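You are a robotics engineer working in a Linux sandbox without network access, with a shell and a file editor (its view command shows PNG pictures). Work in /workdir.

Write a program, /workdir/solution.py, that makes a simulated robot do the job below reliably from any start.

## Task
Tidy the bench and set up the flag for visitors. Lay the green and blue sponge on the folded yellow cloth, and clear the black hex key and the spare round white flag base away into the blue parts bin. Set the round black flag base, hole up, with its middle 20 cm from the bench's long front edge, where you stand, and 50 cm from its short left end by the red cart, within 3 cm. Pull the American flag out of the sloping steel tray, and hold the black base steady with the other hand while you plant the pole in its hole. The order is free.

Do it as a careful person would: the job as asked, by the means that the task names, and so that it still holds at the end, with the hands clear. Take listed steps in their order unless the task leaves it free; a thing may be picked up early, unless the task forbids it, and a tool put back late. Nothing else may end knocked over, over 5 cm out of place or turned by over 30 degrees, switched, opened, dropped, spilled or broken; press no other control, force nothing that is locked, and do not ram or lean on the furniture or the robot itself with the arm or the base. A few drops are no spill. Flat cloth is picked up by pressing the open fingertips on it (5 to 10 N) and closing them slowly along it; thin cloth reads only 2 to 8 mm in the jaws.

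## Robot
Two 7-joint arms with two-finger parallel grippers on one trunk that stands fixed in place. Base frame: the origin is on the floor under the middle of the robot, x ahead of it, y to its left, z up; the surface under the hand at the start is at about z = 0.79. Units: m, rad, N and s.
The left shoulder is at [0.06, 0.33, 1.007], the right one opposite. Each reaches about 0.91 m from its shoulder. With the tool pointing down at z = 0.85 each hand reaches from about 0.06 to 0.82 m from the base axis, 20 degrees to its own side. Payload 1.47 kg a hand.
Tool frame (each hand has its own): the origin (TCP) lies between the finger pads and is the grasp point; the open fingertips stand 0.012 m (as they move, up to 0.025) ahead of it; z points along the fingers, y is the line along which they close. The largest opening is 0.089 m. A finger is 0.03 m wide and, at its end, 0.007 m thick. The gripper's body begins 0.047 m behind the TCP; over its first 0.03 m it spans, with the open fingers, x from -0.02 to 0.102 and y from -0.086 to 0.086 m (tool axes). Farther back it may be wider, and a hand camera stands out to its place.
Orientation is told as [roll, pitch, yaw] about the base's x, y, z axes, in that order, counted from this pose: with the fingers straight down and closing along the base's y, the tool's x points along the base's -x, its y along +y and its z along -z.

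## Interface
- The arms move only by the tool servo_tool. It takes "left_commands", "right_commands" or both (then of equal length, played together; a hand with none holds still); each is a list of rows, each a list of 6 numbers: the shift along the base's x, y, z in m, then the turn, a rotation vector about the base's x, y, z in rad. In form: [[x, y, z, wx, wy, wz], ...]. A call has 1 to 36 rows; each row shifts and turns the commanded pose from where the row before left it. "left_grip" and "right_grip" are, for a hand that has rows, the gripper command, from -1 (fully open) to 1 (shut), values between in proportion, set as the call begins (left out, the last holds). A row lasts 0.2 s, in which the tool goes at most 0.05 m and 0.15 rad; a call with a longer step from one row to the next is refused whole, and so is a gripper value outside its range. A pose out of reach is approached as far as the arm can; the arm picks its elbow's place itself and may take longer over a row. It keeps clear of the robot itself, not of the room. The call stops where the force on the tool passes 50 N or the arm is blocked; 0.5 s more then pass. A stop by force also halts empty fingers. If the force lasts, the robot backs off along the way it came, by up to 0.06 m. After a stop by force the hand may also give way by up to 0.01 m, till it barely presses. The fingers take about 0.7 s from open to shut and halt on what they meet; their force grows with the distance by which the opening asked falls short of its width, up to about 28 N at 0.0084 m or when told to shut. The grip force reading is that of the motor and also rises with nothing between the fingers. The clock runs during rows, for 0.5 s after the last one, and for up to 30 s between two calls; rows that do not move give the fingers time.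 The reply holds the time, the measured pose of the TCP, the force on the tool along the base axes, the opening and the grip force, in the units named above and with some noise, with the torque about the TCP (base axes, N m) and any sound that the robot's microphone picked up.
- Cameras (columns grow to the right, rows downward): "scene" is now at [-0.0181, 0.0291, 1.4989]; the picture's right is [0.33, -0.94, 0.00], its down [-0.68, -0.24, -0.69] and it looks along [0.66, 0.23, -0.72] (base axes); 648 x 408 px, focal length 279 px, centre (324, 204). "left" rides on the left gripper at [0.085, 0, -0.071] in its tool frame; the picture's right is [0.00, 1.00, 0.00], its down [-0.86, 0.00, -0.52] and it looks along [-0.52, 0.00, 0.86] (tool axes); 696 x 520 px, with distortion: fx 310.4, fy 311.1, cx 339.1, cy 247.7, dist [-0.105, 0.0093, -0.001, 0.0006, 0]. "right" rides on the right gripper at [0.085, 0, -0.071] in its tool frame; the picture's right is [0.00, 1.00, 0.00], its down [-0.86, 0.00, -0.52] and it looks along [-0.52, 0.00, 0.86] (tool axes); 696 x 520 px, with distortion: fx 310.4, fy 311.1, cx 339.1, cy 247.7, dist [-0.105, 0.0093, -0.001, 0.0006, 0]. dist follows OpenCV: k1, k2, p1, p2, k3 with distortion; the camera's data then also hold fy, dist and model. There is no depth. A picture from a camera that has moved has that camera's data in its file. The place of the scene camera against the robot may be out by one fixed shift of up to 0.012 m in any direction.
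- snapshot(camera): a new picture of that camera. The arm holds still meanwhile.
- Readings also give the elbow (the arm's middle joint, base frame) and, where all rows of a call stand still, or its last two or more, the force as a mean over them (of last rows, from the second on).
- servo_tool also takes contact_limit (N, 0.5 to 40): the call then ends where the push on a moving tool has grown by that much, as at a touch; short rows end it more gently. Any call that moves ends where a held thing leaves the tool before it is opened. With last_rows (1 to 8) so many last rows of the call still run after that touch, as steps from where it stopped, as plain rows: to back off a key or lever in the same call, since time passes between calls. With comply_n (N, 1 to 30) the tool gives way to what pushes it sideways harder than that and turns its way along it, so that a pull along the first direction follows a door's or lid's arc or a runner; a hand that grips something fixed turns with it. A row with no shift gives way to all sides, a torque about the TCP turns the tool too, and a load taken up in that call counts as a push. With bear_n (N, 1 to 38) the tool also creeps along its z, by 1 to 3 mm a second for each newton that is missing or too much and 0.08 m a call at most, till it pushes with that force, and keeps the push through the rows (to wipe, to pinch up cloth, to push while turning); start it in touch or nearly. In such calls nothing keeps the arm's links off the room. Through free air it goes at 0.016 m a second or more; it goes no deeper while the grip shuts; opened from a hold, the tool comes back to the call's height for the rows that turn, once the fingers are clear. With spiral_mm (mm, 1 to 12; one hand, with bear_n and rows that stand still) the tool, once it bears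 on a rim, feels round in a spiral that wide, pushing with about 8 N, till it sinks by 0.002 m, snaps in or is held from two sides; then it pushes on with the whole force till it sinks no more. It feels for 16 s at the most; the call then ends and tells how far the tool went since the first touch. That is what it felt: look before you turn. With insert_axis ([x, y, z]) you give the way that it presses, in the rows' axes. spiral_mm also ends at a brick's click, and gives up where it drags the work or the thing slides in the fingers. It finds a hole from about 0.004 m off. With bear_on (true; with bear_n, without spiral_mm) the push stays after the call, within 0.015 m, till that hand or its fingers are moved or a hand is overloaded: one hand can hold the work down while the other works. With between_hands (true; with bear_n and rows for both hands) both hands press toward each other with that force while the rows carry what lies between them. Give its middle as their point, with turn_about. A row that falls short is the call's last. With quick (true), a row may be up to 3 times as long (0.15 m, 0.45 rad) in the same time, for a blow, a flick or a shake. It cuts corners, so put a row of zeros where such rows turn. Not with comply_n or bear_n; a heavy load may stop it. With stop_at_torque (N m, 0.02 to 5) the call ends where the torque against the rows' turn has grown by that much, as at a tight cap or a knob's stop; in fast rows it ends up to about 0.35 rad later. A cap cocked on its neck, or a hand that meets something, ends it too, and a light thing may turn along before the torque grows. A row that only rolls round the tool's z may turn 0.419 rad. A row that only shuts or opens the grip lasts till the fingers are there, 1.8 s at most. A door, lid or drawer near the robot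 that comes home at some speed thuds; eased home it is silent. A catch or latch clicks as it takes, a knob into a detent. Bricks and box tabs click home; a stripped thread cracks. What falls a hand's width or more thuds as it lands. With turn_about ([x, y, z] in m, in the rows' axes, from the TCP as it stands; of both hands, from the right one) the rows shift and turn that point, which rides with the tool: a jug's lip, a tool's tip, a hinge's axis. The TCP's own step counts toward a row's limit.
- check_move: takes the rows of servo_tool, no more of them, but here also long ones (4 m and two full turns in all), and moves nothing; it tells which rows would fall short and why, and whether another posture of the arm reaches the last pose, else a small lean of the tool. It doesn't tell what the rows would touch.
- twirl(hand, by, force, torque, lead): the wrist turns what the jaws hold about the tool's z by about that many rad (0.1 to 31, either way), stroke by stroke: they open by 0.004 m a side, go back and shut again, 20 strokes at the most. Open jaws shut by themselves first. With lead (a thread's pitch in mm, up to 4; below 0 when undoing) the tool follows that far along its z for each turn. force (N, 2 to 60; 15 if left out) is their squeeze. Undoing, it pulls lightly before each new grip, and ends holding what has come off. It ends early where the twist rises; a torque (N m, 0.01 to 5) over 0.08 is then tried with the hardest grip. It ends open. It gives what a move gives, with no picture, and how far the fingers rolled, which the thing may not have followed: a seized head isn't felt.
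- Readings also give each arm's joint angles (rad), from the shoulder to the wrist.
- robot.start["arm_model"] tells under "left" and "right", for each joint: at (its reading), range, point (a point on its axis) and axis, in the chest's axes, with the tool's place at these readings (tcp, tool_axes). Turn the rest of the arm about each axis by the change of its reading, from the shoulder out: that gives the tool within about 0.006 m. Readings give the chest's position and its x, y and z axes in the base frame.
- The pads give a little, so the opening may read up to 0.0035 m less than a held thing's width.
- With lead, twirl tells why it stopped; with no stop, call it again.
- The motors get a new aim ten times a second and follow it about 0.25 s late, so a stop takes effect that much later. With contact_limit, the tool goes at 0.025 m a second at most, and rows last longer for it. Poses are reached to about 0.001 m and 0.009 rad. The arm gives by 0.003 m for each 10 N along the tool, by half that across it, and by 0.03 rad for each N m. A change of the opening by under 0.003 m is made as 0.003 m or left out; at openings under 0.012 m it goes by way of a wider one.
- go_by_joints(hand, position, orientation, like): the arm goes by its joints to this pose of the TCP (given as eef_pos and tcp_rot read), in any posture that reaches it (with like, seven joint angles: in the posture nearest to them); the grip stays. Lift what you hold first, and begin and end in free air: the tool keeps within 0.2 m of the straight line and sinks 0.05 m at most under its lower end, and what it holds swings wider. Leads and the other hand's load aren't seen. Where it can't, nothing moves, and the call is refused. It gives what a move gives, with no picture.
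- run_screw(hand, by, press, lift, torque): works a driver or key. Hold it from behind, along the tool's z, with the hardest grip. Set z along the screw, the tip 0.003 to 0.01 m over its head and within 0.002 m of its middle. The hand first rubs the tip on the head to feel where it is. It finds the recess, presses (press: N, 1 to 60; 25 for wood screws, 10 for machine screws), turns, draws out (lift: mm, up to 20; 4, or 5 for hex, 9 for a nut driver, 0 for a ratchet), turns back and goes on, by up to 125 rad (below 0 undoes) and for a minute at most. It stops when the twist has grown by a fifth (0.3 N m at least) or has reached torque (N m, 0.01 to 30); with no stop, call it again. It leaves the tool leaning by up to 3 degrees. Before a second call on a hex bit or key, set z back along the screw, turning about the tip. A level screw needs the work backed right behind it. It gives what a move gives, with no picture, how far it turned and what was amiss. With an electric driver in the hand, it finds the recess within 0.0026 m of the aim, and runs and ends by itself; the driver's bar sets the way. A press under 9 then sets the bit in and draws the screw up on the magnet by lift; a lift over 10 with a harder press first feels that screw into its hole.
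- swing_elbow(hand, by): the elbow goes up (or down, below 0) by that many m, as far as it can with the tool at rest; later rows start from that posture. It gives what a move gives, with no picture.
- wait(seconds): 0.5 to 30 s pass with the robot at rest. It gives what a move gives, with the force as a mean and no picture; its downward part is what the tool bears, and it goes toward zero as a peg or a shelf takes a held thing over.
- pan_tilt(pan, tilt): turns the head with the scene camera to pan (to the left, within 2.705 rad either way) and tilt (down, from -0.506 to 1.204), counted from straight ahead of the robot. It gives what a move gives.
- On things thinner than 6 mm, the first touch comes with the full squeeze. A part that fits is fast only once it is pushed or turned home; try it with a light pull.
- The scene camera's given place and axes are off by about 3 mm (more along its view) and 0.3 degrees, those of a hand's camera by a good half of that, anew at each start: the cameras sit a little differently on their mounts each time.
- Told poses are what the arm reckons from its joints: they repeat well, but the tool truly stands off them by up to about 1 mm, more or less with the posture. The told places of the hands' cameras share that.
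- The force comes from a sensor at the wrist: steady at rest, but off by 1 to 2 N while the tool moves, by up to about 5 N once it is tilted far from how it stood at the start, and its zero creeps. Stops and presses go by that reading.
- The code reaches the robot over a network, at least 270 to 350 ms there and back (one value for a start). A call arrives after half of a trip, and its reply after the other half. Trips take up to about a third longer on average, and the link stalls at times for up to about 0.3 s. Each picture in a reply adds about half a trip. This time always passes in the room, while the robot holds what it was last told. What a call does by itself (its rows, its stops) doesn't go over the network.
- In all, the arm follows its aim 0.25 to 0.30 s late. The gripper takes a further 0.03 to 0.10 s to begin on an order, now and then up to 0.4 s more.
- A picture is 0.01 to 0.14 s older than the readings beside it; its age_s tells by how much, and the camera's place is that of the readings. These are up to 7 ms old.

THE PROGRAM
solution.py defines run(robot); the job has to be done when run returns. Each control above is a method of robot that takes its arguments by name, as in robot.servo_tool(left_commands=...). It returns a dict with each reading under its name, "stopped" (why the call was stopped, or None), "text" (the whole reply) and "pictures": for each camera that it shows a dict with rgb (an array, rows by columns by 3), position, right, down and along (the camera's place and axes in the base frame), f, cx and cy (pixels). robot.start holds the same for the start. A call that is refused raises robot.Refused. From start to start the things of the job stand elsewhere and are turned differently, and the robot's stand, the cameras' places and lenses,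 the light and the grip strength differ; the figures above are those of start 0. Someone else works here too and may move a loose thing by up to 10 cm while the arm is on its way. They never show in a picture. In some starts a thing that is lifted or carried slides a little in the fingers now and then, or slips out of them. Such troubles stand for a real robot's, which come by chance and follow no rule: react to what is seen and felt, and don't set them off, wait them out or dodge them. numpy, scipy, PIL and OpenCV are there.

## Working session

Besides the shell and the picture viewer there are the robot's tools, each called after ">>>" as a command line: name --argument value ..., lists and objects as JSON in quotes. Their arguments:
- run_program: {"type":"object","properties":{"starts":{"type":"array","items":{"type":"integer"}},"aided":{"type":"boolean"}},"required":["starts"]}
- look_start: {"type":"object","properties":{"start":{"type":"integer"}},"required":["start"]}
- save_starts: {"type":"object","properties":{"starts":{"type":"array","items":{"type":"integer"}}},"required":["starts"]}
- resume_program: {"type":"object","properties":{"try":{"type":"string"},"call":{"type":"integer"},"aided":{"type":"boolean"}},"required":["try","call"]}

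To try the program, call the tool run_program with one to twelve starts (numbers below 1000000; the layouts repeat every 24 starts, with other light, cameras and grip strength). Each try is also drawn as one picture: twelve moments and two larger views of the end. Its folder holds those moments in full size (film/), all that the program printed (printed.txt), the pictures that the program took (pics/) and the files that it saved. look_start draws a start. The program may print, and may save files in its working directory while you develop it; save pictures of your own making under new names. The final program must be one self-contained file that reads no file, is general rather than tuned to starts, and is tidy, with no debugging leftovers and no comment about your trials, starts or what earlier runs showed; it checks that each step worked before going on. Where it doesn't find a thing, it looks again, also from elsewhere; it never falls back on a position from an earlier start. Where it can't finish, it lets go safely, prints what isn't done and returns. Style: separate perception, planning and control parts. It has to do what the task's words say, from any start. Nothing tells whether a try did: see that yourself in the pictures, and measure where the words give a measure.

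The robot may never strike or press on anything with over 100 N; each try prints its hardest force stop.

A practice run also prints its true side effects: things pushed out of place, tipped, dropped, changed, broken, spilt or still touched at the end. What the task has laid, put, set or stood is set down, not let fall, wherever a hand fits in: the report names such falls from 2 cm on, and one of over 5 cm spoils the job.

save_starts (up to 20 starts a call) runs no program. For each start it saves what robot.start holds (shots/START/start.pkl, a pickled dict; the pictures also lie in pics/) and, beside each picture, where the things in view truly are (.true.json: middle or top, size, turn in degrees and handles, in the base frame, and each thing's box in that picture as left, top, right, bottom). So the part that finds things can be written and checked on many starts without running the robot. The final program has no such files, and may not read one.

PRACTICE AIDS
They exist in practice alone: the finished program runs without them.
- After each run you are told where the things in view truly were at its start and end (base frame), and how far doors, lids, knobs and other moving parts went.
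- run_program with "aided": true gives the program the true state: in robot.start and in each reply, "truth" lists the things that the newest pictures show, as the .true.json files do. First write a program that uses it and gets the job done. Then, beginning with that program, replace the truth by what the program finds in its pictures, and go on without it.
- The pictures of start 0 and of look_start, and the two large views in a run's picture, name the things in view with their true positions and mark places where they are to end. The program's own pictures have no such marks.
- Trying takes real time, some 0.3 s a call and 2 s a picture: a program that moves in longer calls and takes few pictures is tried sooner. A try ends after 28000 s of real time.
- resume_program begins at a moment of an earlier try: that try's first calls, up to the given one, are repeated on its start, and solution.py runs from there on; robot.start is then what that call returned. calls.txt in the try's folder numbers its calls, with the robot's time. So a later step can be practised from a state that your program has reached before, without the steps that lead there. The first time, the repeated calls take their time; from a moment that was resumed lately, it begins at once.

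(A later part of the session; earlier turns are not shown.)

```bash
cd /workdir; cat src/p3_planning.py | sed -n 1,330p
```

```text
# ======================================================================================
# Planning
# ======================================================================================

FULL_STRETCH, FULL_FOLD = 0.722, 2.92


class Arm:
    """Kinematics of one arm, for many postures at once."""

    def __init__(self, start, side):
        model = start["arm_model"][side]
        chest, axes = np.array(start["chest position"]), np.array(start["chest axes"])
        self.side = side
        self.rest = np.array(model["at"])
        self.low, self.high = np.array(model["range"]).T
        self.points = np.array(model["point"]) @ axes + chest
        self.axes = unit(np.array(model["axis"]) @ axes)
        self.cross = np.cross(np.eye(3), self.axes[:, None, :])
        self.tcp = np.array(model["tcp"]) @ axes + chest
        self.tool = Rotation.from_matrix((np.array(model["tool_axes"]) @ axes).T).as_matrix()
        self.shoulder, upper, elbow, wrist = self.points[1:5]
        forearm = self.axes[4] * np.sign(self.axes[4] @ (elbow - wrist))
        flange = self.tcp + self.tool[:, 2] * ((wrist - self.tcp) @ self.tool[:, 2])
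        hull = [(1, (self.shoulder + upper) / 2, 0.115), (2, upper, 0.08), (2, elbow, 0.115)]
        hull += [(3, wrist + forearm * d, r) for d, r in
                 ((0.30, 0.10), (0.24, 0.07), (0.18, 0.06), (0.12, 0.065), (0.06, 0.08))]
        hull += [(4, wrist, 0.088), (5, (wrist + flange) / 2 + self.tool[:, 2] * 0.02, 0.062),
                 (5, flange, 0.055), (5, flange + self.tool[:, 2] * 0.04, 0.047)]
        self.hull_links, self.hull_points, self.hull_radii = (np.array(part) for part in zip(*hull))

    def links(self, q):
        rotation, shift = np.tile(np.eye(3), (len(q), 1, 1)), np.zeros((len(q), 3))
        rotations, shifts = [], []
        for i, k in enumerate(self.cross):
            angle = (q[:, i] - self.rest[i])[:, None, None]
            joint = np.eye(3) + np.sin(angle) * k + (1 - np.cos(angle)) * (k @ k)
            shift = shift + np.einsum("nij,nj->ni", rotation, self.points[i] - joint @ self.points[i])
            rotation = rotation @ joint
            rotations.append(rotation)
            shifts.append(shift)
        return np.stack(rotations, 1), np.stack(shifts, 1)

    def pose(self, q):
        rotations, shifts = self.links(np.atleast_2d(q))
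        return rotations[:, 6] @ self.tcp + shifts[:, 6], rotations[:, 6] @ self.tool

    def jacobian(self, q):
        rotations, shifts = self.links(q)
        point = rotations[:, 6] @ self.tcp + shifts[:, 6]
        axes = np.einsum("nkij,kj->nki", rotations, self.axes)
        pivots = np.einsum("nkij,kj->nki", rotations, self.points) + shifts
        columns = np.concatenate([np.cross(axes, point[:, None] - pivots), axes], 2)
        return point, rotations[:, 6] @ self.tool, columns.transpose(0, 2, 1)

    def spheres(self, q):
        rotations, shifts = self.links(np.atleast_2d(q))
        centres = np.einsum("nkij,kj->nki", rotations[:, self.hull_links], self.hull_points)
        centres += shifts[:, self.hull_links]
        return np.concatenate([centres, np.broadcast_to(self.hull_radii[:, None], (*centres.shape[:2], 1))], 2)

    def solve(self, points, axes, seeds, steps=12, free_roll=False):
        """Postures near the seeds that reach the poses, and which of them do."""
        q = np.array(seeds, float)
        for _ in range(steps):
            point, rotation, jacobian = self.jacobian(q)
            error = np.c_[points - point, turn_between(rotation, axes)]
            damped = jacobian @ jacobian.transpose(0, 2, 1) + 2e-4 * np.eye(6)
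            change = np.einsum("nji,nj->ni", jacobian, np.linalg.solve(damped, error[..., None])[..., 0])
            q += change * np.minimum(1, 0.35 / (np.abs(change).max(1, keepdims=True) + 1e-9))
            q[:, :6] = np.clip(q[:, :6], self.low[:6], self.high[:6])
        if free_roll:
            q[:, 6] = wrap(q[:, 6])
        inside = (np.minimum(q - self.low, self.high - q).min(1) > 0.06) & (q[:, 3] < FULL_FOLD)
        return q, inside & (np.linalg.norm(error, axis=1) < 0.001)

    def seeds(self, points, axes, swivel):
        """Elbow-up postures that point toward the poses, the elbow swung aside by swivel."""
        to = points - self.shoulder
        q = np.tile([0.0, 0.2, -swivel, 1.5, 0.0, 1.1, 0.0], (len(points), 1))
        q[:, 0] = np.arctan2(to[:, 1], to[:, 0]) * self.axes[0, 2] + 0.7 * swivel
        _, rotation, jacobian = self.jacobian(q)
        tilt = np.array([align(a, b) for a, b in zip(rotation[:, :, 2], axes[:, :, 2])])
        roll = np.einsum("ni,ni->n", turn_between(tilt @ rotation, axes),
                         np.einsum("nij,nj->ni", tilt, jacobian[:, 3:, 6]))
        q[:, 6] = roll
        return q

    def stretch(self, points, axes):
        """How far from the shoulder the wrist would be at these poses."""
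        return np.linalg.norm(points - 0.247 * axes[..., 2] - self.shoulder, axis=-1)

    def strain(self, q):
        """Cost of postures near a joint's end, near a singularity or with the elbow swung far."""
        room = np.minimum(q - self.low, self.high - q)
        agility = np.linalg.svd(self.jacobian(q)[2], compute_uv=False)[:, -1]
        return (4 * np.maximum(0.35 - room, 0).sum(1) + 30 * np.maximum(0.07 - agility, 0)
                + 0.15 * np.abs(q[:, 2]) + 0.04 * np.abs(q[:, 4]) + 0.02 * np.abs(q[:, 6]))


class Room:
    """Obstacles: convex solids, as their half spaces, and spheres."""

    def __init__(self, solids, spheres):
        most = max(len(planes) for planes in solids)
        self.planes = np.array([np.resize(planes, (most, 4)) for planes in solids], np.float32)
        self.spheres = np.reshape(spheres, (-1, 4)).astype(np.float32)

    def gaps(self, spheres):
        """For each set of spheres, the least gap to any obstacle."""
        gaps = []
        for chunk in np.array_split(spheres.astype(np.float32), 1 + len(spheres) // 100):
            centres = chunk[..., :3].reshape(-1, 3)
            heights = centres @ self.planes[..., :3].reshape(-1, 3).T + self.planes[..., 3].ravel()
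            nearest = heights.reshape(len(centres), len(self.planes), -1).max(2).min(1)
            if len(self.spheres):
                squares = ((centres ** 2).sum(1)[:, None] + (self.spheres[:, :3] ** 2).sum(1)
                           - 2 * centres @ self.spheres[:, :3].T)
                nearest = np.minimum(nearest, (np.sqrt(np.abs(squares)) - self.spheres[:, 3]).min(1))
            gaps.append((nearest.reshape(chunk.shape[:2]) - chunk[..., 3]).min(1))
        return np.concatenate(gaps)

    def blocks(self, eyes, target):
        """Which lines of sight to the target an obstacle cuts."""
        along = np.linspace(0.1, 0.9, 25)[None, :, None]
        line = eyes[:, None] + along * (target - eyes[:, None])
        return self.gaps(np.concatenate([line, np.full((*line.shape[:2], 1), 0.004)], 2)) < 0


@dataclass
class Hand:
    """How a hand is set: its opening, and the spheres of what it holds in the tool's frame."""
    opening: float
    load: np.ndarray = field(default_factory=lambda: np.zeros((0, 4)))

    def spheres(self, points, axes):
        """The palm's spheres, the fingers' and the load's, at many poses."""
        def placed(local):
            centres = np.einsum("nij,kj->nki", axes, local[:, :3]) + points[:, None]
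            return np.concatenate([centres, np.broadcast_to(local[:, 3:], (*centres.shape[:2], 1))], 2)
        return placed(palm_spheres(self.opening)), placed(np.vstack([finger_spheres(self.opening), self.load]))

    def gaps(self, room, points, axes, working=False):
        """Least gap at each pose. At work, the fingers and the load may be down on the bench."""
        palm, ends = self.spheres(points, axes)
        everything = np.concatenate([palm, ends], 1)
        low = palm if working else everything
        return np.minimum(room.gaps(everything), (low[..., 2] - low[..., 3]).min(1) - BENCH_Z)


def whole_arm(arm, hand, joints, point, axes):
    """The spheres of an arm with its hand and load."""
    palm, ends = hand.spheres(point[None], axes[None])
    return np.vstack([arm.spheres(joints)[0], palm[0], ends[0]])


@dataclass
class Stance:
    """A working pose of a hand, the way back from it, and the posture at the end of that way."""
    point: np.ndarray
    axes: np.ndarray
    back: np.ndarray
    cost: float = 0.0
    target: object = None
    working_joints: np.ndarray = None
    joints: np.ndarray = None

    def is_like(self, other):
        return np.abs(self.axes - other.axes).max() < 0.12 and np.abs(self.point - other.point).max() < 0.012


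def crowding(gaps, wanted):
    return 3 * (np.maximum(wanted - gaps, 0) / wanted) ** 2


def settle(arm, hand, room, options, thorough=False, near=None, keep=90):
    """The options that the arm can take without touching anything, the best first.
    With a posture `near`, those count as better that the joints reach from there by a short way."""
    if not options:
        return []
    points, axes, backs, costs = (np.array([getattr(o, k) for o in options]) for k in ("point", "axes", "back", "cost"))
    gaps = np.min([hand.gaps(room, points + t * backs, axes, True) for t in (0, 0.15, 0.3, 0.5, 0.75)], 0)
    gaps = np.minimum(gaps, hand.gaps(room, points + backs, axes) - 0.005)
    stretch = arm.stretch(points, axes)
    costs = costs + crowding(gaps, 0.02)
    usable = np.flatnonzero((gaps > 0.001) & (stretch < FULL_STRETCH))
    usable = usable[np.argsort((costs + 25 * np.maximum(stretch - 0.68, 0))[usable])]
    stances = []
    for first in range(0, min(len(usable), 4 * keep), keep):
        batch = usable[first:first + keep]
        seeds = [arm.seeds(points[batch], axes[batch], swivel) for swivel in (0.0, 0.7, -0.7, 1.4)]
        if near is not None:
            seeds += [np.tile(near + twist * np.array([0, 0, 0, 0, 1, 0, -1]), (len(batch), 1)) for twist in (0, -1, 1)]
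        index = np.tile(batch, len(seeds))
        working, good = arm.solve(points[index], axes[index], np.vstack(seeds), 25, free_roll=True)
        index, working = index[good], working[good]
        if not len(index):
            continue
        middle, good = arm.solve(points[index] + backs[index] / 2, axes[index], working, 8)
        above, also = arm.solve(points[index] + backs[index], axes[index], middle, 8)
        link_gaps = np.min([room.gaps(arm.spheres(q)[:, 1:]) for q in (working, middle, above)], 0)
        total = costs[index] + np.maximum(arm.strain(working), arm.strain(above)) + crowding(link_gaps, 0.03)
        if near is not None:
            total += 0.7 * np.abs(above - near).max(1)
        for k in np.flatnonzero(good & also & (link_gaps > 0)):
            stances.append(replace(options[index[k]], cost=total[k], working_joints=working[k], joints=above[k]))
        if stances and not thorough and min(s.cost for s in stances) < costs[batch].max() + 0.5:
            break
    return sorted(stances, key=lambda stance: stance.cost)


def distinct(stances):
    """The first of each group of stances that are much alike."""
    kept = []
    for stance in stances:
        if not any(stance.is_like(other) for other in kept):
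            kept.append(stance)
    return kept


def parking_joints(arm):
    """A posture in which the hand waits high up, out to its own side."""
    outward = np.sign(arm.shoulder[1])
    points = np.array([arm.shoulder + (0.27, 0.24 * outward, 0.15)])
    axes = tool_axes(np.pi + 0.7 * outward)[None]
    return arm.solve(points, axes, arm.seeds(points, axes, 0.0), 30, free_roll=True)[0][0]


def posture_gaps(arm, hand, room, q):
    links = arm.spheres(q)[:, 1:]
    link_gaps = np.minimum(room.gaps(links), (links[..., 2] - links[..., 3]).min(1) - BENCH_Z)
    return np.minimum(link_gaps + 0.01, hand.gaps(room, *arm.pose(q)))


def find_path(arm, hand, room, start, goal, passed):
    """Postures from start to goal between which the joints may run straight; None if there are none.
    Postures that the arm has passed may serve again."""

    def free(a, b, gap_a, gap_b, margin):
        count = 3 + int(np.abs(b - a).max() / 0.025)
        q = np.linspace(a, b, count)
        points = arm.pose(q)[0]
        run = np.r_[0, np.cumsum(np.linalg.norm(np.diff(points, axis=0), axis=1))]
        wanted = np.minimum(margin, np.minimum(gap_a - 0.003 + 0.1 * run, gap_b - 0.003 + 0.1 * run[::-1]))
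        return bool(np.all(posture_gaps(arm, hand, room, q) >= wanted))

    def waypoints(scatter):
        blends = np.linspace(start, goal, 5)
        if scatter:
            blends = np.repeat(blends, 3, 0) + np.random.default_rng(0).normal(0, scatter, (15, 7))
        points, axes = arm.pose(blends)
        inward = unit((arm.shoulder - points) * (1, 1, 0))
        shifts = list(itertools.product((0.0, 0.07, 0.16, 0.3), (0.0, 0.1, 0.22)))
        targets = np.vstack([points + UP * rise + inward * pull for rise, pull in shifts])
        q, good = arm.solve(targets, np.tile(axes, (len(shifts), 1, 1)), np.tile(blends, (len(shifts), 1)), 20)
        return q[good]

    def search(nodes, margin):
        nodes = np.vstack([start, goal, nodes])
        gaps = posture_gaps(arm, hand, room, nodes)
        usable = [i for i in range(1, len(nodes)) if i == 1 or gaps[i] > margin]
        weights = np.array([1, 1, 0.5, 0.8, 0.3, 0.4, 0.2])
        spans = np.linalg.norm((nodes[:, None] - nodes[None]) * weights, axis=2) + 0.3
        queue = [(spans[0, i] + spans[i, 1] * (i != 1), spans[0, i], i, (0,)) for i in usable]
        heapq.heapify(queue)
        reached = {0}
        for _ in range(600):
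            while queue and queue[0][2] in reached:
                heapq.heappop(queue)
            if not queue:
                break
            _, length, i, trail = heapq.heappop(queue)
            if not free(nodes[trail[-1]], nodes[i], gaps[trail[-1]], gaps[i], margin):
                continue
            if i == 1:
                return [nodes[k] for k in trail + (1,)]
            reached.add(i)
            for k in usable:
                if k not in reached:
                    cost = length + spans[i, k]
                    heapq.heappush(queue, (cost + spans[k, 1] * (k != 1), cost, k, trail + (i,)))
        return None

    if free(start, goal, *posture_gaps(arm, hand, room, np.array([start, goal])), 0.035):
        return [start, goal]
    for scatter, margin in ((0, 0.035), (0, 0.02), (0.35, 0.015)):
        path = search(np.vstack([waypoints(scatter), *passed]), margin)
        if path:
            return path
    return None


def split_path(arm, path):
    """The same path in hops along which the tool keeps near a straight line."""
    hops = []
    for a, b in zip(path, path[1:]):
        points = arm.pose(np.linspace(a, b, 15))[0]
        stray = np.linalg.norm(points - np.linspace(points[0], points[-1], 15), axis=1).max()
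        if stray > 0.12 or points[:, 2].min() < points[[0, -1], 2].min() - 0.03:
            hops += split_path(arm, [a, (a + b) / 2, b])
        else:
            hops.append(b)
    return hops


def cheapest_way(costs, first, is_last):
    """The cheapest chain of neighbouring cells through a grid of costs; None if there is none."""
    open_cells = {cell: cost for cell, cost in np.ndenumerate(costs) if np.isfinite(cost) and cell != first}
    queue = [(0.0, (first,))]
    while queue:
        total, trail = heapq.heappop(queue)
        if len(trail) > 1 and is_last(trail[-1]):
            return trail[1:]
        for cell in itertools.product(*((i - 1, i, i + 1) for i in trail[-1])):
            if cell in open_cells:
                length = sum(a != b for a, b in zip(cell, trail[-1])) ** 0.5
                heapq.heappush(queue, (total + open_cells.pop(cell) + length, trail + (cell,)))
    return None


def low_route(arm, hand, room, bench, start, setting, floor):
    """Points and axes that take a load from the start to over a setting, round or over what stands between,
    close above the bench and away from its edges. At the height `floor` the load would rest on the bench."""
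    (point, axes), cell, middle = start, 0.015, 7
    run, spin = (setting.point - point) * (1, 1, 0), turn_between(axes, setting.axes)
    shares = np.linspace(0, 1, 2 + int(max(np.linalg.norm(run) / cell, np.linalg.norm(spin) / 0.1)))
    asides, rises = np.arange(-middle, middle + 1) * cell, np.arange(2, 10) * cell
    points = (np.r_[point[:2], floor] + shares[:, None, None, None] * run
              + asides[:, None, None] * np.cross(UP, unit(run + 1e-9)) + rises[:, None] * UP)
    turned = np.broadcast_to((turn(shares[:, None] * spin) @ axes)[:, None, None], (*points.shape, 3))
```

```bash
cd /workdir; cat src/p3_planning.py | sed -n 330,620p
```

```text
    turned = np.broadcast_to((turn(shares[:, None] * spin) @ axes)[:, None, None], (*points.shape, 3))
    gaps = hand.gaps(room, points.reshape(-1, 3), turned.reshape(-1, 3, 3), True).reshape(points.shape[:3])
    stretch = arm.stretch(points, turned)
    costs = (20 * rises + 2 * np.abs(asides[:, None]) + crowding(gaps, 0.025) + 3 * ~on_top(bench, points, 0.05)
             + 40 * np.maximum(stretch - 0.69, 0))
    tight = gaps < np.minimum(0.008, 0.15 * np.linalg.norm(points - point, axis=-1) - 0.002)
    costs[tight | (stretch > FULL_STRETCH)] = np.inf
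    first = (0, middle, max(int(round((point[2] - floor - rises[0]) / cell)), -1))
    cells = cheapest_way(costs, first, lambda c: c[:2] == (len(shares) - 1, middle)
                         and points[c][2] > setting.point[2] + 0.025)
    return cells and (np.array([points[c] for c in cells]), np.array([turned[c] for c in cells]))


def can_follow(arm, room, joints, points, axes):
    """Whether the arm, from a posture, can take its tool through these poses with its links in the clear."""
    postures = [joints]
    for point, turned in zip(points, axes):
        (posture,), (good,) = arm.solve(point[None], turned[None], postures[-1][None], 6)
        if not good:
            return False
        postures.append(posture)
    dev_log("route ends at", postures[-1].round(2))  #DEV
    return room.gaps(arm.spheres(np.array(postures))[:, 1:]).min() > 0


def way_up(hand, room, point, axes, height):
    """The shift that raises a hand by a height, slanting where something is over or beside it."""
    ways = height * (UP + np.vstack([np.zeros(3), ring(0.7, 0, 8)]))
    gaps = np.min([hand.gaps(room, point + t * ways, np.tile(axes, (len(ways), 1, 1)), True) - 0.01 * t
                   for t in (0.2, 0.4, 0.7, 1)], 0)
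    return ways[np.argmax(np.minimum(gaps, 0.003))]


def pinch(spot, floor, yaw, pitch, roll, width, opening):
    """The pose that shuts the fingertips on `spot`, their lowest corner at the height `floor`."""
    axes = tool_axes(yaw, pitch, roll)
    corners = np.vstack([box((-0.015, 0.015), (-w / 2 - 0.006, w / 2 + 0.006), (fingertip(w),))
                         for w in (width, opening)])
    anchor = axes @ (0.007 * np.clip(pitch / 0.3, -1, 1), 0, fingertip(width) - 0.005)
    return np.r_[spot[:2] - anchor[:2], floor - (corners @ axes.T)[:, 2].min()], axes


def ways_back(axes, rise):
    """Straight up, or at some cost slanting away as the hand leans."""
    lean = -axes[:, 2] * (1, 1, 0)
    return [(UP * rise, 0.0)] + ([((UP + 1.3 * lean) * rise, 0.1)] if np.linalg.norm(lean) > 0.15 else [])


def pinch_options(spots, floor, yaws, pitches, rolls, width, opening):
    """Stances for each spot (with its cost) and each way of holding the hand; the first pitch is best."""
    options = []
    for (spot, cost), yaw, pitch, roll in itertools.product(spots, yaws, np.radians(pitches), np.radians(rolls)):
        point, axes = pinch(spot, floor, yaw, pitch, roll, width, opening)
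        cost += 1.2 * abs(abs(pitch) - np.radians(abs(pitches[0]))) + 0.5 * max(-pitch, 0) + 5 * abs(roll)
        options += [Stance(point, axes, back, cost + extra) for back, extra in ways_back(axes, 0.11)]
    return options


@dataclass
class Jaws:
    """The openings with which a thing is met, squeezed and let go, and the most that it reads when held."""
    meet: float
    squeeze: float
    release: float
    widest: float


def jaws_for(name, place=None):
    if name == "sponge":
        width = place.form[1]
        return Jaws(width + 0.024, 0.55 * width, width + 0.016, width + 0.005)
    return Jaws(0.026, 0.0, 0.018, 0.009) if name in THIN else Jaws(0.05, 0.0, 0.04, 0.03)


def grasp_options(name, place):
    """The stances in which a thing can be taken."""
    z, opening = place.point[2], jaws_for(name, place).meet
    both_ways = (place.yaw, place.yaw + np.pi)
    if name == "sponge":
        length, width, height = place.form
        spots = [(place.to_base((s * length, 0, 0)), 2.5 * abs(s)) for s in (0, -0.17, 0.17)]
        return pinch_options(spots, z + max(0.003, height - 0.03), both_ways,
                             (0, 15, 30, 42, -15, -30, -42), (0, -9, 9, -18, 18), width - 0.01, opening)
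    if name == "key":
        spots = [(place.to_base((s, 0, 0)), 20 * abs(s - 0.008)) for s in (0.008, -0.006, 0.02, -0.02)]
        return pinch_options(spots, z + 0.001, both_ways, (22, 0, 32, 42, -22, -32, -42), (0,), KEY_THICK, opening)
    return pinch_options([(place.point, 0.0)], z + 0.012, np.arange(24) * np.pi / 12,
                         (0, 12, 24, 36, -12, -24), (0,), 0.024, opening)


def load_spheres(name, place):
    """Spheres that fill a thing where it lies."""
    if name == "sponge":
        size = np.array(place.form)
        radius = size.min() / 2
        axes = [np.linspace(-s / 2 + radius, s / 2 - radius, int(round(s / radius)) - 1) for s in size]
        local = box(*axes) + UP * size[2] / 2
    elif name == "key":
        radius = 0.004
        local = np.array([(a, 0, 0.003) for a in np.linspace(-1, 1, 8) * (KEY_LONG / 2 - 0.002)]
                         + [(KEY_LONG / 2, place.form * b, 0.003) for b in (0.016, KEY_SHORT - 0.003)])
    elif name == "flag":
        radius = 0.004
        local = box(np.linspace(0, POLE_LENGTH, 24) - POLE_GRIP, (0,), (0.003,))
    else:
        radius = 0.005
        local = ring(DISC_RADIUS - radius, 0.004, 12)
    return np.c_[place.to_base(local), np.full(len(local), radius)]


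@dataclass
class Hold:
    """A thing in a hand: where it lay, and the pose in which it was taken."""
    name: str
    place: Place
    point: np.ndarray
    axes: np.ndarray

    def spheres(self):
        spheres = load_spheres(self.name, self.place)
        return np.c_[(spheres[:, :3] - self.point) @ self.axes, spheres[:, 3]]

    def setting_options(self, targets):
        """Stances that put the thing, as level as it lay, at each place (with its cost)."""
        options = []
        for target, cost in targets:
            spin = turn(UP * (target.yaw - self.place.yaw))
            point = target.point + spin @ (self.point - self.place.point)
            options.append(Stance(point, spin @ self.axes, UP * 0.12, cost, target))
        return options


def spots_near(point, reach, cost):
    """The point itself, and at a cost others round it; each with every turn."""
    spots = [(point, 0.0)] + [(point + step, cost) for step in ring(reach, 0, 4)]
    return [(Place(spot, yaw), extra) for spot, extra in spots for yaw in np.arange(18) * np.pi / 9]


def spots_in_bin(name, bin_place):
    if name == "key":
        return [(Place(bin_place.to_base((0.004 + s, 0, z)), bin_place.yaw + flip), 40 * abs(s) + cost)
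                for s in (0, -0.006, 0.006) for flip in (0, np.pi)
                for z, cost in ((0.005, 0.0), (0.011, 0.3), (0.017, 0.6), (0.024, 1.4), (0.034, 5.0), (0.048, 7.0))]
    return [(Place(bin_place.to_base((0.004 + s, 0, 0.012)), bin_place.yaw + yaw), 10 * abs(s))
            for s in (0, -0.015, 0.015) for yaw in np.arange(24) * np.pi / 12]


def clear_spots(bench, room, middle):
    """The roomiest spots on the bench near the given middle, each with every turn."""
    points = bench.to_base(box(np.arange(0.08, 0.36, 0.03), np.arange(-0.75, -0.2, 0.03), (0,)))
    gaps = room.gaps(np.c_[points + UP * 0.004, np.zeros(len(points))][:, None])
    costs = 20 * np.maximum(0.11 - gaps, 0) + 3 * np.abs(points[:, 1]) + np.linalg.norm(points - middle, axis=1)
    return [(Place(points[i], yaw), costs[i]) for i in np.argsort(costs)[:6] for yaw in np.arange(12) * np.pi / 6]


def follow_thing(name, stance, before, after):
    """A stance carried along with the thing that it is meant for; None if that has moved far."""
    angle = 0.0 if name in ("white", "black") else wrap(after.yaw - before.yaw, np.pi)
    if after.distance(before) > 0.014 or abs(angle) > 0.25:
        return None
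    spin = turn(UP * angle)
    return replace(stance, point=after.point + spin @ (stance.point - before.point), axes=spin @ stance.axes)


POLE_OPENING, BASE_OPENING = 0.034, 0.046
HOVER, DRAG = 0.06, 0.07
SLANT = np.radians(48)


def pole_options(pole):
    """Stances that take the bare pole at a slant, the camera below the hand."""
    options = []
    for bearing, slant, (distance, cost) in itertools.product(np.radians(np.arange(-60, 61, 15)), (48, 56),
                                                              ((POLE_GRIP, 0.0), (POLE_GRIP + 0.012, 0.3))):
        axes = align(UP, pole.axis) @ tool_axes(bearing, np.radians(slant))
        options.append(Stance(pole.at(distance) - 0.011 * axes[:, 2], axes, -0.07 * unit(axes[:, 2] * (1, 1, 0.5)),
                              cost + 0.6 * abs(bearing + 0.15) + 0.02 * (slant - 48)))
    return options


def lifting_options(pole, for_planting):
    """Stances that take a fallen pole from above: so that it sits as one from the tray does, or in any way."""
    yaw, slope = np.arctan2(pole.axis[1], pole.axis[0]), np.degrees(np.arcsin(pole.axis[2]))
    if for_planting:
        shifts, ways = (0, -0.015, 0.015, 0.03), [(yaw, slope - np.array([42, 34, 27]))]
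    else:
        pitches = np.array([22, 0, 32, 42, -22, -32, -42])
        shifts, ways = (0.03, 0.01, -0.015, -0.045, -0.07), [(yaw, pitches + slope), (yaw + np.pi, pitches - slope)]
    options = []
    for shift, (bearing, pitches) in itertools.product(shifts, ways):
        spot = pole.at(POLE_GRIP + shift)
        floor = BENCH_Z + 0.001 if spot[2] < BENCH_Z + 0.012 else spot[2] - POLE_RADIUS
        options += pinch_options([(spot, 25 * abs(shift - shifts[0]))], floor, [bearing], pitches, (0,),
                                 2 * POLE_RADIUS, jaws_for("flag").meet)
    return options


def dragging_options(pole, bench, room):
    """Stances that put the shut fingertips on the lying flag's cloth, with room to draw it away from the pole."""
    spots = [(pole.at(0.2) + out * pole.fly, 10 * out) for out in (0.04, 0.06, 0.09)]
    options = pinch_options(spots, BENCH_Z + 0.002, np.arange(12) * np.pi / 6, (0, 15, 30), (0,), 0.0, 0.0)
    ends = np.array([option.point + DRAG * pole.fly for option in options])
    gaps = Hand(0.0).gaps(room, ends, np.array([option.axes for option in options]), True)
    return list(itertools.compress(options, (gaps > 0.005) & on_top(bench, ends, 0.03)))


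def as_lying(held):
    """The hold with which a pole, given in the tool's frame, is laid down level."""
    axis = TOOL_DOWN @ held.axis
    axes = align(axis, unit(axis * (1, 1, 0))) @ TOOL_DOWN
    under = axes @ held.at(POLE_GRIP) - UP * POLE_RADIUS
    under[2] = min(under[2], (box((-0.015, 0.015), (0,), (fingertip(0),)) @ axes.T)[:, 2].min())
    return Hold("flag", Place(under, np.arctan2(axis[1], axis[0])), np.zeros(3), axes)


def sits_well(held):
    """Whether a pole, given in the tool's frame, can be planted as it is held."""
    return 0.55 < np.arccos(-held.axis[2]) < 1.2 and 0.075 < np.linalg.norm(held.tip) < 0.15


def waiting_options(arm):
    """Stances in which a hand waits with the flag upright, out to its own side."""
    return [Stance(arm.shoulder + (0.5, 0.2 * np.sign(arm.shoulder[1]), 0.17), tool_axes(bearing, SLANT), np.zeros(3))
            for bearing in np.radians(np.arange(-20, 81, 20))]


def steadying_options(place):
    """Stances that hold a base's boss from the side with the fingertips, leaving the hole free."""
    options = []
    for bearing in np.radians(np.arange(20, 171, 10)):
        point = place.point + UP * 0.047 - 0.003 * heading(bearing)
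        options += [Stance(point, tool_axes(bearing, np.radians(47)), UP * 0.08 - reach * heading(bearing), cost, bearing)
                    for reach, cost in ((0.055, 0.0), (0.03, 0.5))]
    return options


def planting_options(held, axes, place, opposite, room):
    """Stances with the held pole upright on the floor of the base's hole, well apart from the other hand.
    Those count as better from whose way back the hand's camera sees the base."""
    upright = align(axes @ held.axis, UP) @ axes
    upright = turn(-UP * np.arctan2(upright[1, 2], upright[0, 2])) @ upright
    options = []
    for apart in np.radians(np.arange(90, 151, 10)):
        bearing = opposite - apart
        turned = turn(UP * bearing) @ upright
        point = place.point + UP * (BOSS_HEIGHT - HOLE_DEPTH) - turned @ held.tip
        back = UP * (HOLE_DEPTH + HOVER) - 0.085 * heading(bearing)
        eye = point + back + tool_axes(bearing, SLANT) @ CAMERA_AT
        rim = [place.point - DISC_RADIUS * heading(bearing + aside) for aside in (-1.4, -0.7, 0, 0.7, 1.4)]
        hidden = np.mean([room.blocks(eye[None], spot) for spot in rim])
        options.append(Stance(point, turned, back, 2 * abs(apart - np.radians(120)) + 2 * hidden))
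    return options


def base_outlook(planting, place, slant):
    """The pose, as high as a planting's way back and at no greater slant, from which the camera sees the base."""
    bearing = np.arctan2(planting.axes[1, 2], planting.axes[0, 2])
    axes = turn(heading(bearing + np.pi / 2) * max(np.arccos(-planting.axes[2, 2]) - slant, 0)) @ planting.axes
    eye = axes @ CAMERA_AT
    distance = (planting.point + planting.back + eye - place.point)[2] / -axes[2, 2]
    return place.point - distance * axes[:, 2] - eye, axes


class HoleGuess:
    """Where the hole may be, about a first estimate, given the spots at which the pole didn't go in."""

    def __init__(self, spread=0.001, play=0.0006):
        steps = np.arange(-20, 21) * 0.0002
        self.spots = box(steps, steps, (0,))[:, :2]
        self.odds = np.exp(-np.linalg.norm(self.spots, axis=1) / spread)
        self.play = play

    def rule_out(self, spot):
        self.odds *= 1 - 0.85 * np.exp(-(np.linalg.norm(self.spots - spot, axis=1) / self.play) ** 4)

    def best(self):
        side = int(np.sqrt(len(self.odds)))
        return self.spots[np.argmax(cv2.GaussianBlur(self.odds.reshape(side, side), (0, 0), 2))]


def viewing_options(target, distance, bearings, pitches, room):
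    """Stances from which the hand's camera sees a point just past the fingertips; the first pitch is best."""
    sight = unit((-0.36, 0, 0.93))
    options = []
    for yaw, pitch, reach in itertools.product(bearings, np.radians(pitches), (1, 0.75)):
        axes = tool_axes(yaw, pitch)
        point = target - axes @ (CAMERA_AT + sight * distance * reach)
        options.append(Stance(point, axes, np.zeros(3), 0.8 * abs(pitch - np.radians(pitches[0])) + 1 - reach))
    eyes = np.array([o.point + o.axes @ CAMERA_AT for o in options])
    return [o for o, hidden in zip(options, room.blocks(eyes, target + UP * 0.04)) if not hidden]
```

```bash
cd /workdir; cat src/p4_control.py; cat dev/exp12.py; cat dev/fake.py; cat dev/ed.py; cat exp_args.json 2>/dev/null; cat dev/exp_args.json 2>/dev/null; cat dev/build.py
```

```text
# ======================================================================================
# Control
# ======================================================================================

class Mishap(Exception):
    """A step did not end as it should."""


class Refusal(Mishap):
    """The robot would not make a move."""


class Slip(Mishap):
    """A hand lost what it held."""


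class Skew(Mishap):
    """The pole doesn't sit in the hand as it should."""


class Body:
    """The robot's controls, with its latest readings and what each hand holds."""

    def __init__(self, robot):
        self.robot, self.readings = robot, robot.start
        self.arms = {side: Arm(robot.start, side) for side in SIDES}
        self.holds = dict.fromkeys(SIDES)

    def call(self, control, **arguments):
        """Runs one of the robot's controls, and checks that what was held is still held."""
        try:
            reply = getattr(self.robot, control)(**arguments)
        except self.robot.Refused as refusal:
            dev_log("REFUSED", control, refusal)  #DEV
            raise Refusal(f"a move was refused ({refusal})") from refusal
        if "left_eef_pos" in reply:
            self.readings = reply
        dev_call(self, control, arguments, reply)  #DEV
        for side in SIDES:
            if self.holds[side] and not self.grips(side):
                self.holds[side] = None
                raise Slip(f"the {side} hand lost what it held")
        return reply

    def reading(self, side, name):
        return np.array(self.readings[f"{side}_{name}"], float)

    def joints(self, side):
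        return self.reading(side, "joint angles")

    def width(self, side):
        return float(self.reading(side, "width"))

    def grips(self, side):
        return self.width(side) > 0.0015 and self.reading(side, "grip_force") > 1.5

    def pose(self, side):
        axes = Rotation.from_euler("xyz", self.reading(side, "tcp_rot")).as_matrix() @ TOOL_DOWN
        return self.reading(side, "eef_pos"), axes

    def hand(self, side):
        hold = self.holds[side]
        return Hand(self.width(side), hold.spheres()) if hold else Hand(self.width(side))

    def spheres(self, side):
        return whole_arm(self.arms[side], self.hand(side), self.joints(side), *self.pose(side))

    def own_hand(self, camera):
        """Spheres of the hand on which a camera rides."""
        opening = self.width(camera)
        return carry(np.vstack([finger_spheres(opening), palm_spheres(opening)[:-2]]), *self.pose(camera))

    def in_the_way(self, camera):
        """Spheres of the robot that may hide things from a camera."""
        spheres = [self.own_hand(side) if side == camera else self.spheres(side) for side in SIDES]
        return np.vstack(spheres) + (0, 0, 0, 0.003)

    def picture(self, camera):
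        return self.call("snapshot", camera=camera)["pictures"][camera]

    def trace(self, side, points, axes, step, limit=None):
        """Moves the tool straight from pose to pose; with a limit, only till it touches. True if it got through."""
        poses, rows = [self.pose(side), *zip(points, axes)], []
        for (start, start_axes), (end, end_axes) in zip(poses, poses[1:]):
            shift, spin = end - start, turn_between(start_axes, end_axes)
            count = int(np.ceil(max(np.linalg.norm(shift) / step, np.linalg.norm(spin) / 0.07, 1)))
            rows += [(np.r_[shift, spin] / count).tolist()] * count
        guard = {} if limit is None else {"contact_limit": limit}
        return not any(self.call("servo_tool", **{f"{side}_commands": rows[i:i + 36]}, **guard)["stopped"]
                       for i in range(0, len(rows), 36))

    def glide(self, side, point, axes=None, step=0.03, limit=None):
        return self.trace(side, [point], [self.pose(side)[1] if axes is None else axes], step, limit)

    def shift(self, side, by, **how):
        return self.glide(side, self.pose(side)[0] + by, **how)

    def grip(self, side, opening):
        """Drives the fingers toward an opening."""
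        command = float(np.clip(1 - 2 * opening / FULL_OPENING, -1, 1))
        self.call("servo_tool", **{f"{side}_commands": [[0.0] * 6] * 4, f"{side}_grip": command})

    def let_go(self, side, opening):
        self.holds[side] = None
        self.grip(side, opening)

    def hop(self, side, joints):
        """Goes to a posture by the joints; where that is refused, in halves and at last by the tool.
        False if the arm reaches the pose in another posture."""
        (point,), (axes,) = self.arms[side].pose(joints)
        angles = Rotation.from_matrix(axes @ TOOL_DOWN).as_euler("xyz")
        try:
            arrived = not self.call("go_by_joints", hand=side, position=point.tolist(),
                                    orientation=angles.tolist(), like=joints.tolist())["stopped"]
        except Refusal:
            if np.abs(joints - self.joints(side)).max() > 0.3:
                return self.hop(side, (joints + self.joints(side)) / 2) and self.hop(side, joints)
            arrived = self.glide(side, point, axes, step=0.015)
        if not arrived:
            raise Mishap(f"the {side} arm was stopped on its way")
        return np.abs(self.joints(side) - joints).max() < 0.5

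    def follow(self, side, path):
        """Goes through the postures of a path. False as soon as the arm strays from them."""
        return all(self.hop(side, joints) for joints in split_path(self.arms[side], path))
def run(robot):
    """Drop practice: lets the flag fall at given spots, and recovers it each time."""
    import json
    args = json.load(open("/workdir/dev/exp_args.json"))
    job = dev_resume(robot, Job, args["start"]); sc, body = job.scene, job.body
    sc.places.pop("key", None); sc.places.pop("white", None)
    sc.places["sponge"] = Place(sc.places["cloth"].point + UP * CLOTH[2], 0.0, 1.0, SPONGE)
    sc.places["black"] = Place(sc.goal())
    job.undone = {"flag": "no"}
    if args.get("fallen"): job.flag_left_tray = True; sc.flag_solids = []
    drops, plant = list(args["drops"]), job.plant
    def dropping():
        if drops:
            x, y, z, bearing = drops.pop(0); t = sc.bench.to_base((x, y, z))
            st = job.stances("left", body.hand("left"), job.room("left", alone=True), [Stance(t, tool_axes(bearing + d, SLANT), np.zeros(3), abs(d)) for d in (0, -.3, .3, -.6, .6, -1, 1)], near=body.joints("left"))
            job.park("right")
            if st: job.travel("left", st[0].joints)
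            dev_log("DROP", x, y, z, bearing, bool(st))
            body.grip("left", 0.03)
        return plant()
    job.plant = dropping
    for _ in range(3): job.attempt(("flag",))
    job.make_safe(); print(job.undone)
# plans from the start pictures only, no robot
import sys,pickle,time,json
sys.path.insert(0,'/workdir'); import solution as S; from solution import *
class R:
    class Refused(Exception): pass
def job_for(s):
    r=R(); r.start=pickle.load(open(f'/workdir/shots/{s}/start.pkl','rb'))
    S.DEV['truth'].clear()
    for c in ('left','right'): dev_truth({'truth':json.load(open(f'/workdir/shots/{s}/pics/000_{c}.true.json'))})
    j=Planter(r); j.park=lambda side:None; j.aim=lambda *a,**k:None; j.survey(); return j
if __name__=='__main__':
  for s in map(int,sys.argv[1:]):
    print('=====',s); t=time.time(); j=job_for(s)
    j.body.spheres=lambda side:whole_arm(j.body.arms[side],Hand(0.05),q:=parking_joints(j.body.arms[side]),*(x[0] for x in j.body.arms[side].pose(q)))
    for n in HOMES:
        t=time.time()
        if n not in j.scene.places: continue
        plan=j.plan_move(n,True)
        if not plan: print('NOPLAN',n); continue
        side,g,relay=plan; t1=time.time()-t; pl=j.scene.places.pop(n); hold=Hold(n,pl,g.point,g.axes); arm=j.body.arms[side]
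        sts=j.settings(side,hold,j.free_spots(n) if relay else j.targets(n),g.working_joints); room=j.room(side); res='HIGH'; st=sts[0]
        for k,c in enumerate(distinct(sts)[:6]):
            r=low_route(arm,Hand(jaws_for(n,pl).squeeze+0.005,hold.spheres()),room,j.scene.bench,(g.point+g.back*0.012/0.11,g.axes),c,g.point[2])
            if r and can_follow(arm,room,g.working_joints,*r): res=f"{k} "+''.join('%x'%int(round(z*100)) for z in r[0][:,2]-g.point[2]); st=c; break
        print('RES',n,side,'relay'*relay,f'{g.cost:.2f} {st.cost:.2f} z {g.axes[:,2].round(2)} y {g.axes[2,1]:.2f} spin {np.degrees(turn_between(g.axes,st.axes)[2]):.0f}',res,f'{t1:.1f} {time.time()-t-t1:.1f}s')
        j.scene.places[n]=replace(pl,point=st.target.point,yaw=st.target.yaw)
P1,P2,P3,P4,P5=['/workdir/src/'+n for n in ('p1_shapes.py','p2_perception.py','p3_planning.py','p4_control.py','p5_job.py')]
def sub(p,a,b):
    s=open(p).read(); assert s.count(a)==1,(p,s.count(a),a); open(p,'w').write(s.replace(a,b))
def between(p,a,b,new):
    s=open(p).read(); assert s.count(a)==1,(p,s.count(a),a); i=s.index(a); j=s.index(b,i+1) if b else len(s); open(p,'w').write(s[:i]+new+s[j:])
{"start":8,"drops":[[0.2,-0.5,0.2,0.0],[0.3,-0.3,0.3,-0.5],[0.12,-0.55,0.2,0.5],[0.25,-0.2,0.3,0.2],[0.3,-0.62,0.25,-0.3]]}
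import sys,glob,re
final='final' in sys.argv
parts=[open(f).read().rstrip('\n')+'\n' for f in sorted(glob.glob('/workdir/src/p*.py'))]
if final:
    s='\n\n'.join(parts); s=''.join(l for l in s.splitlines(True) if not l.rstrip().endswith('#DEV'))
else:
    s='\n\n'.join(parts[:1]+[open('/workdir/dev/devlog.py').read()]+parts[1:])
    for a in sys.argv[1:]:
        if a.endswith('.py'): s+='\n\n'+open(a).read()
compile(s,'solution.py','exec'); open('/workdir/solution.py','w').write(s); print(len(s.splitlines()),'lines')
```

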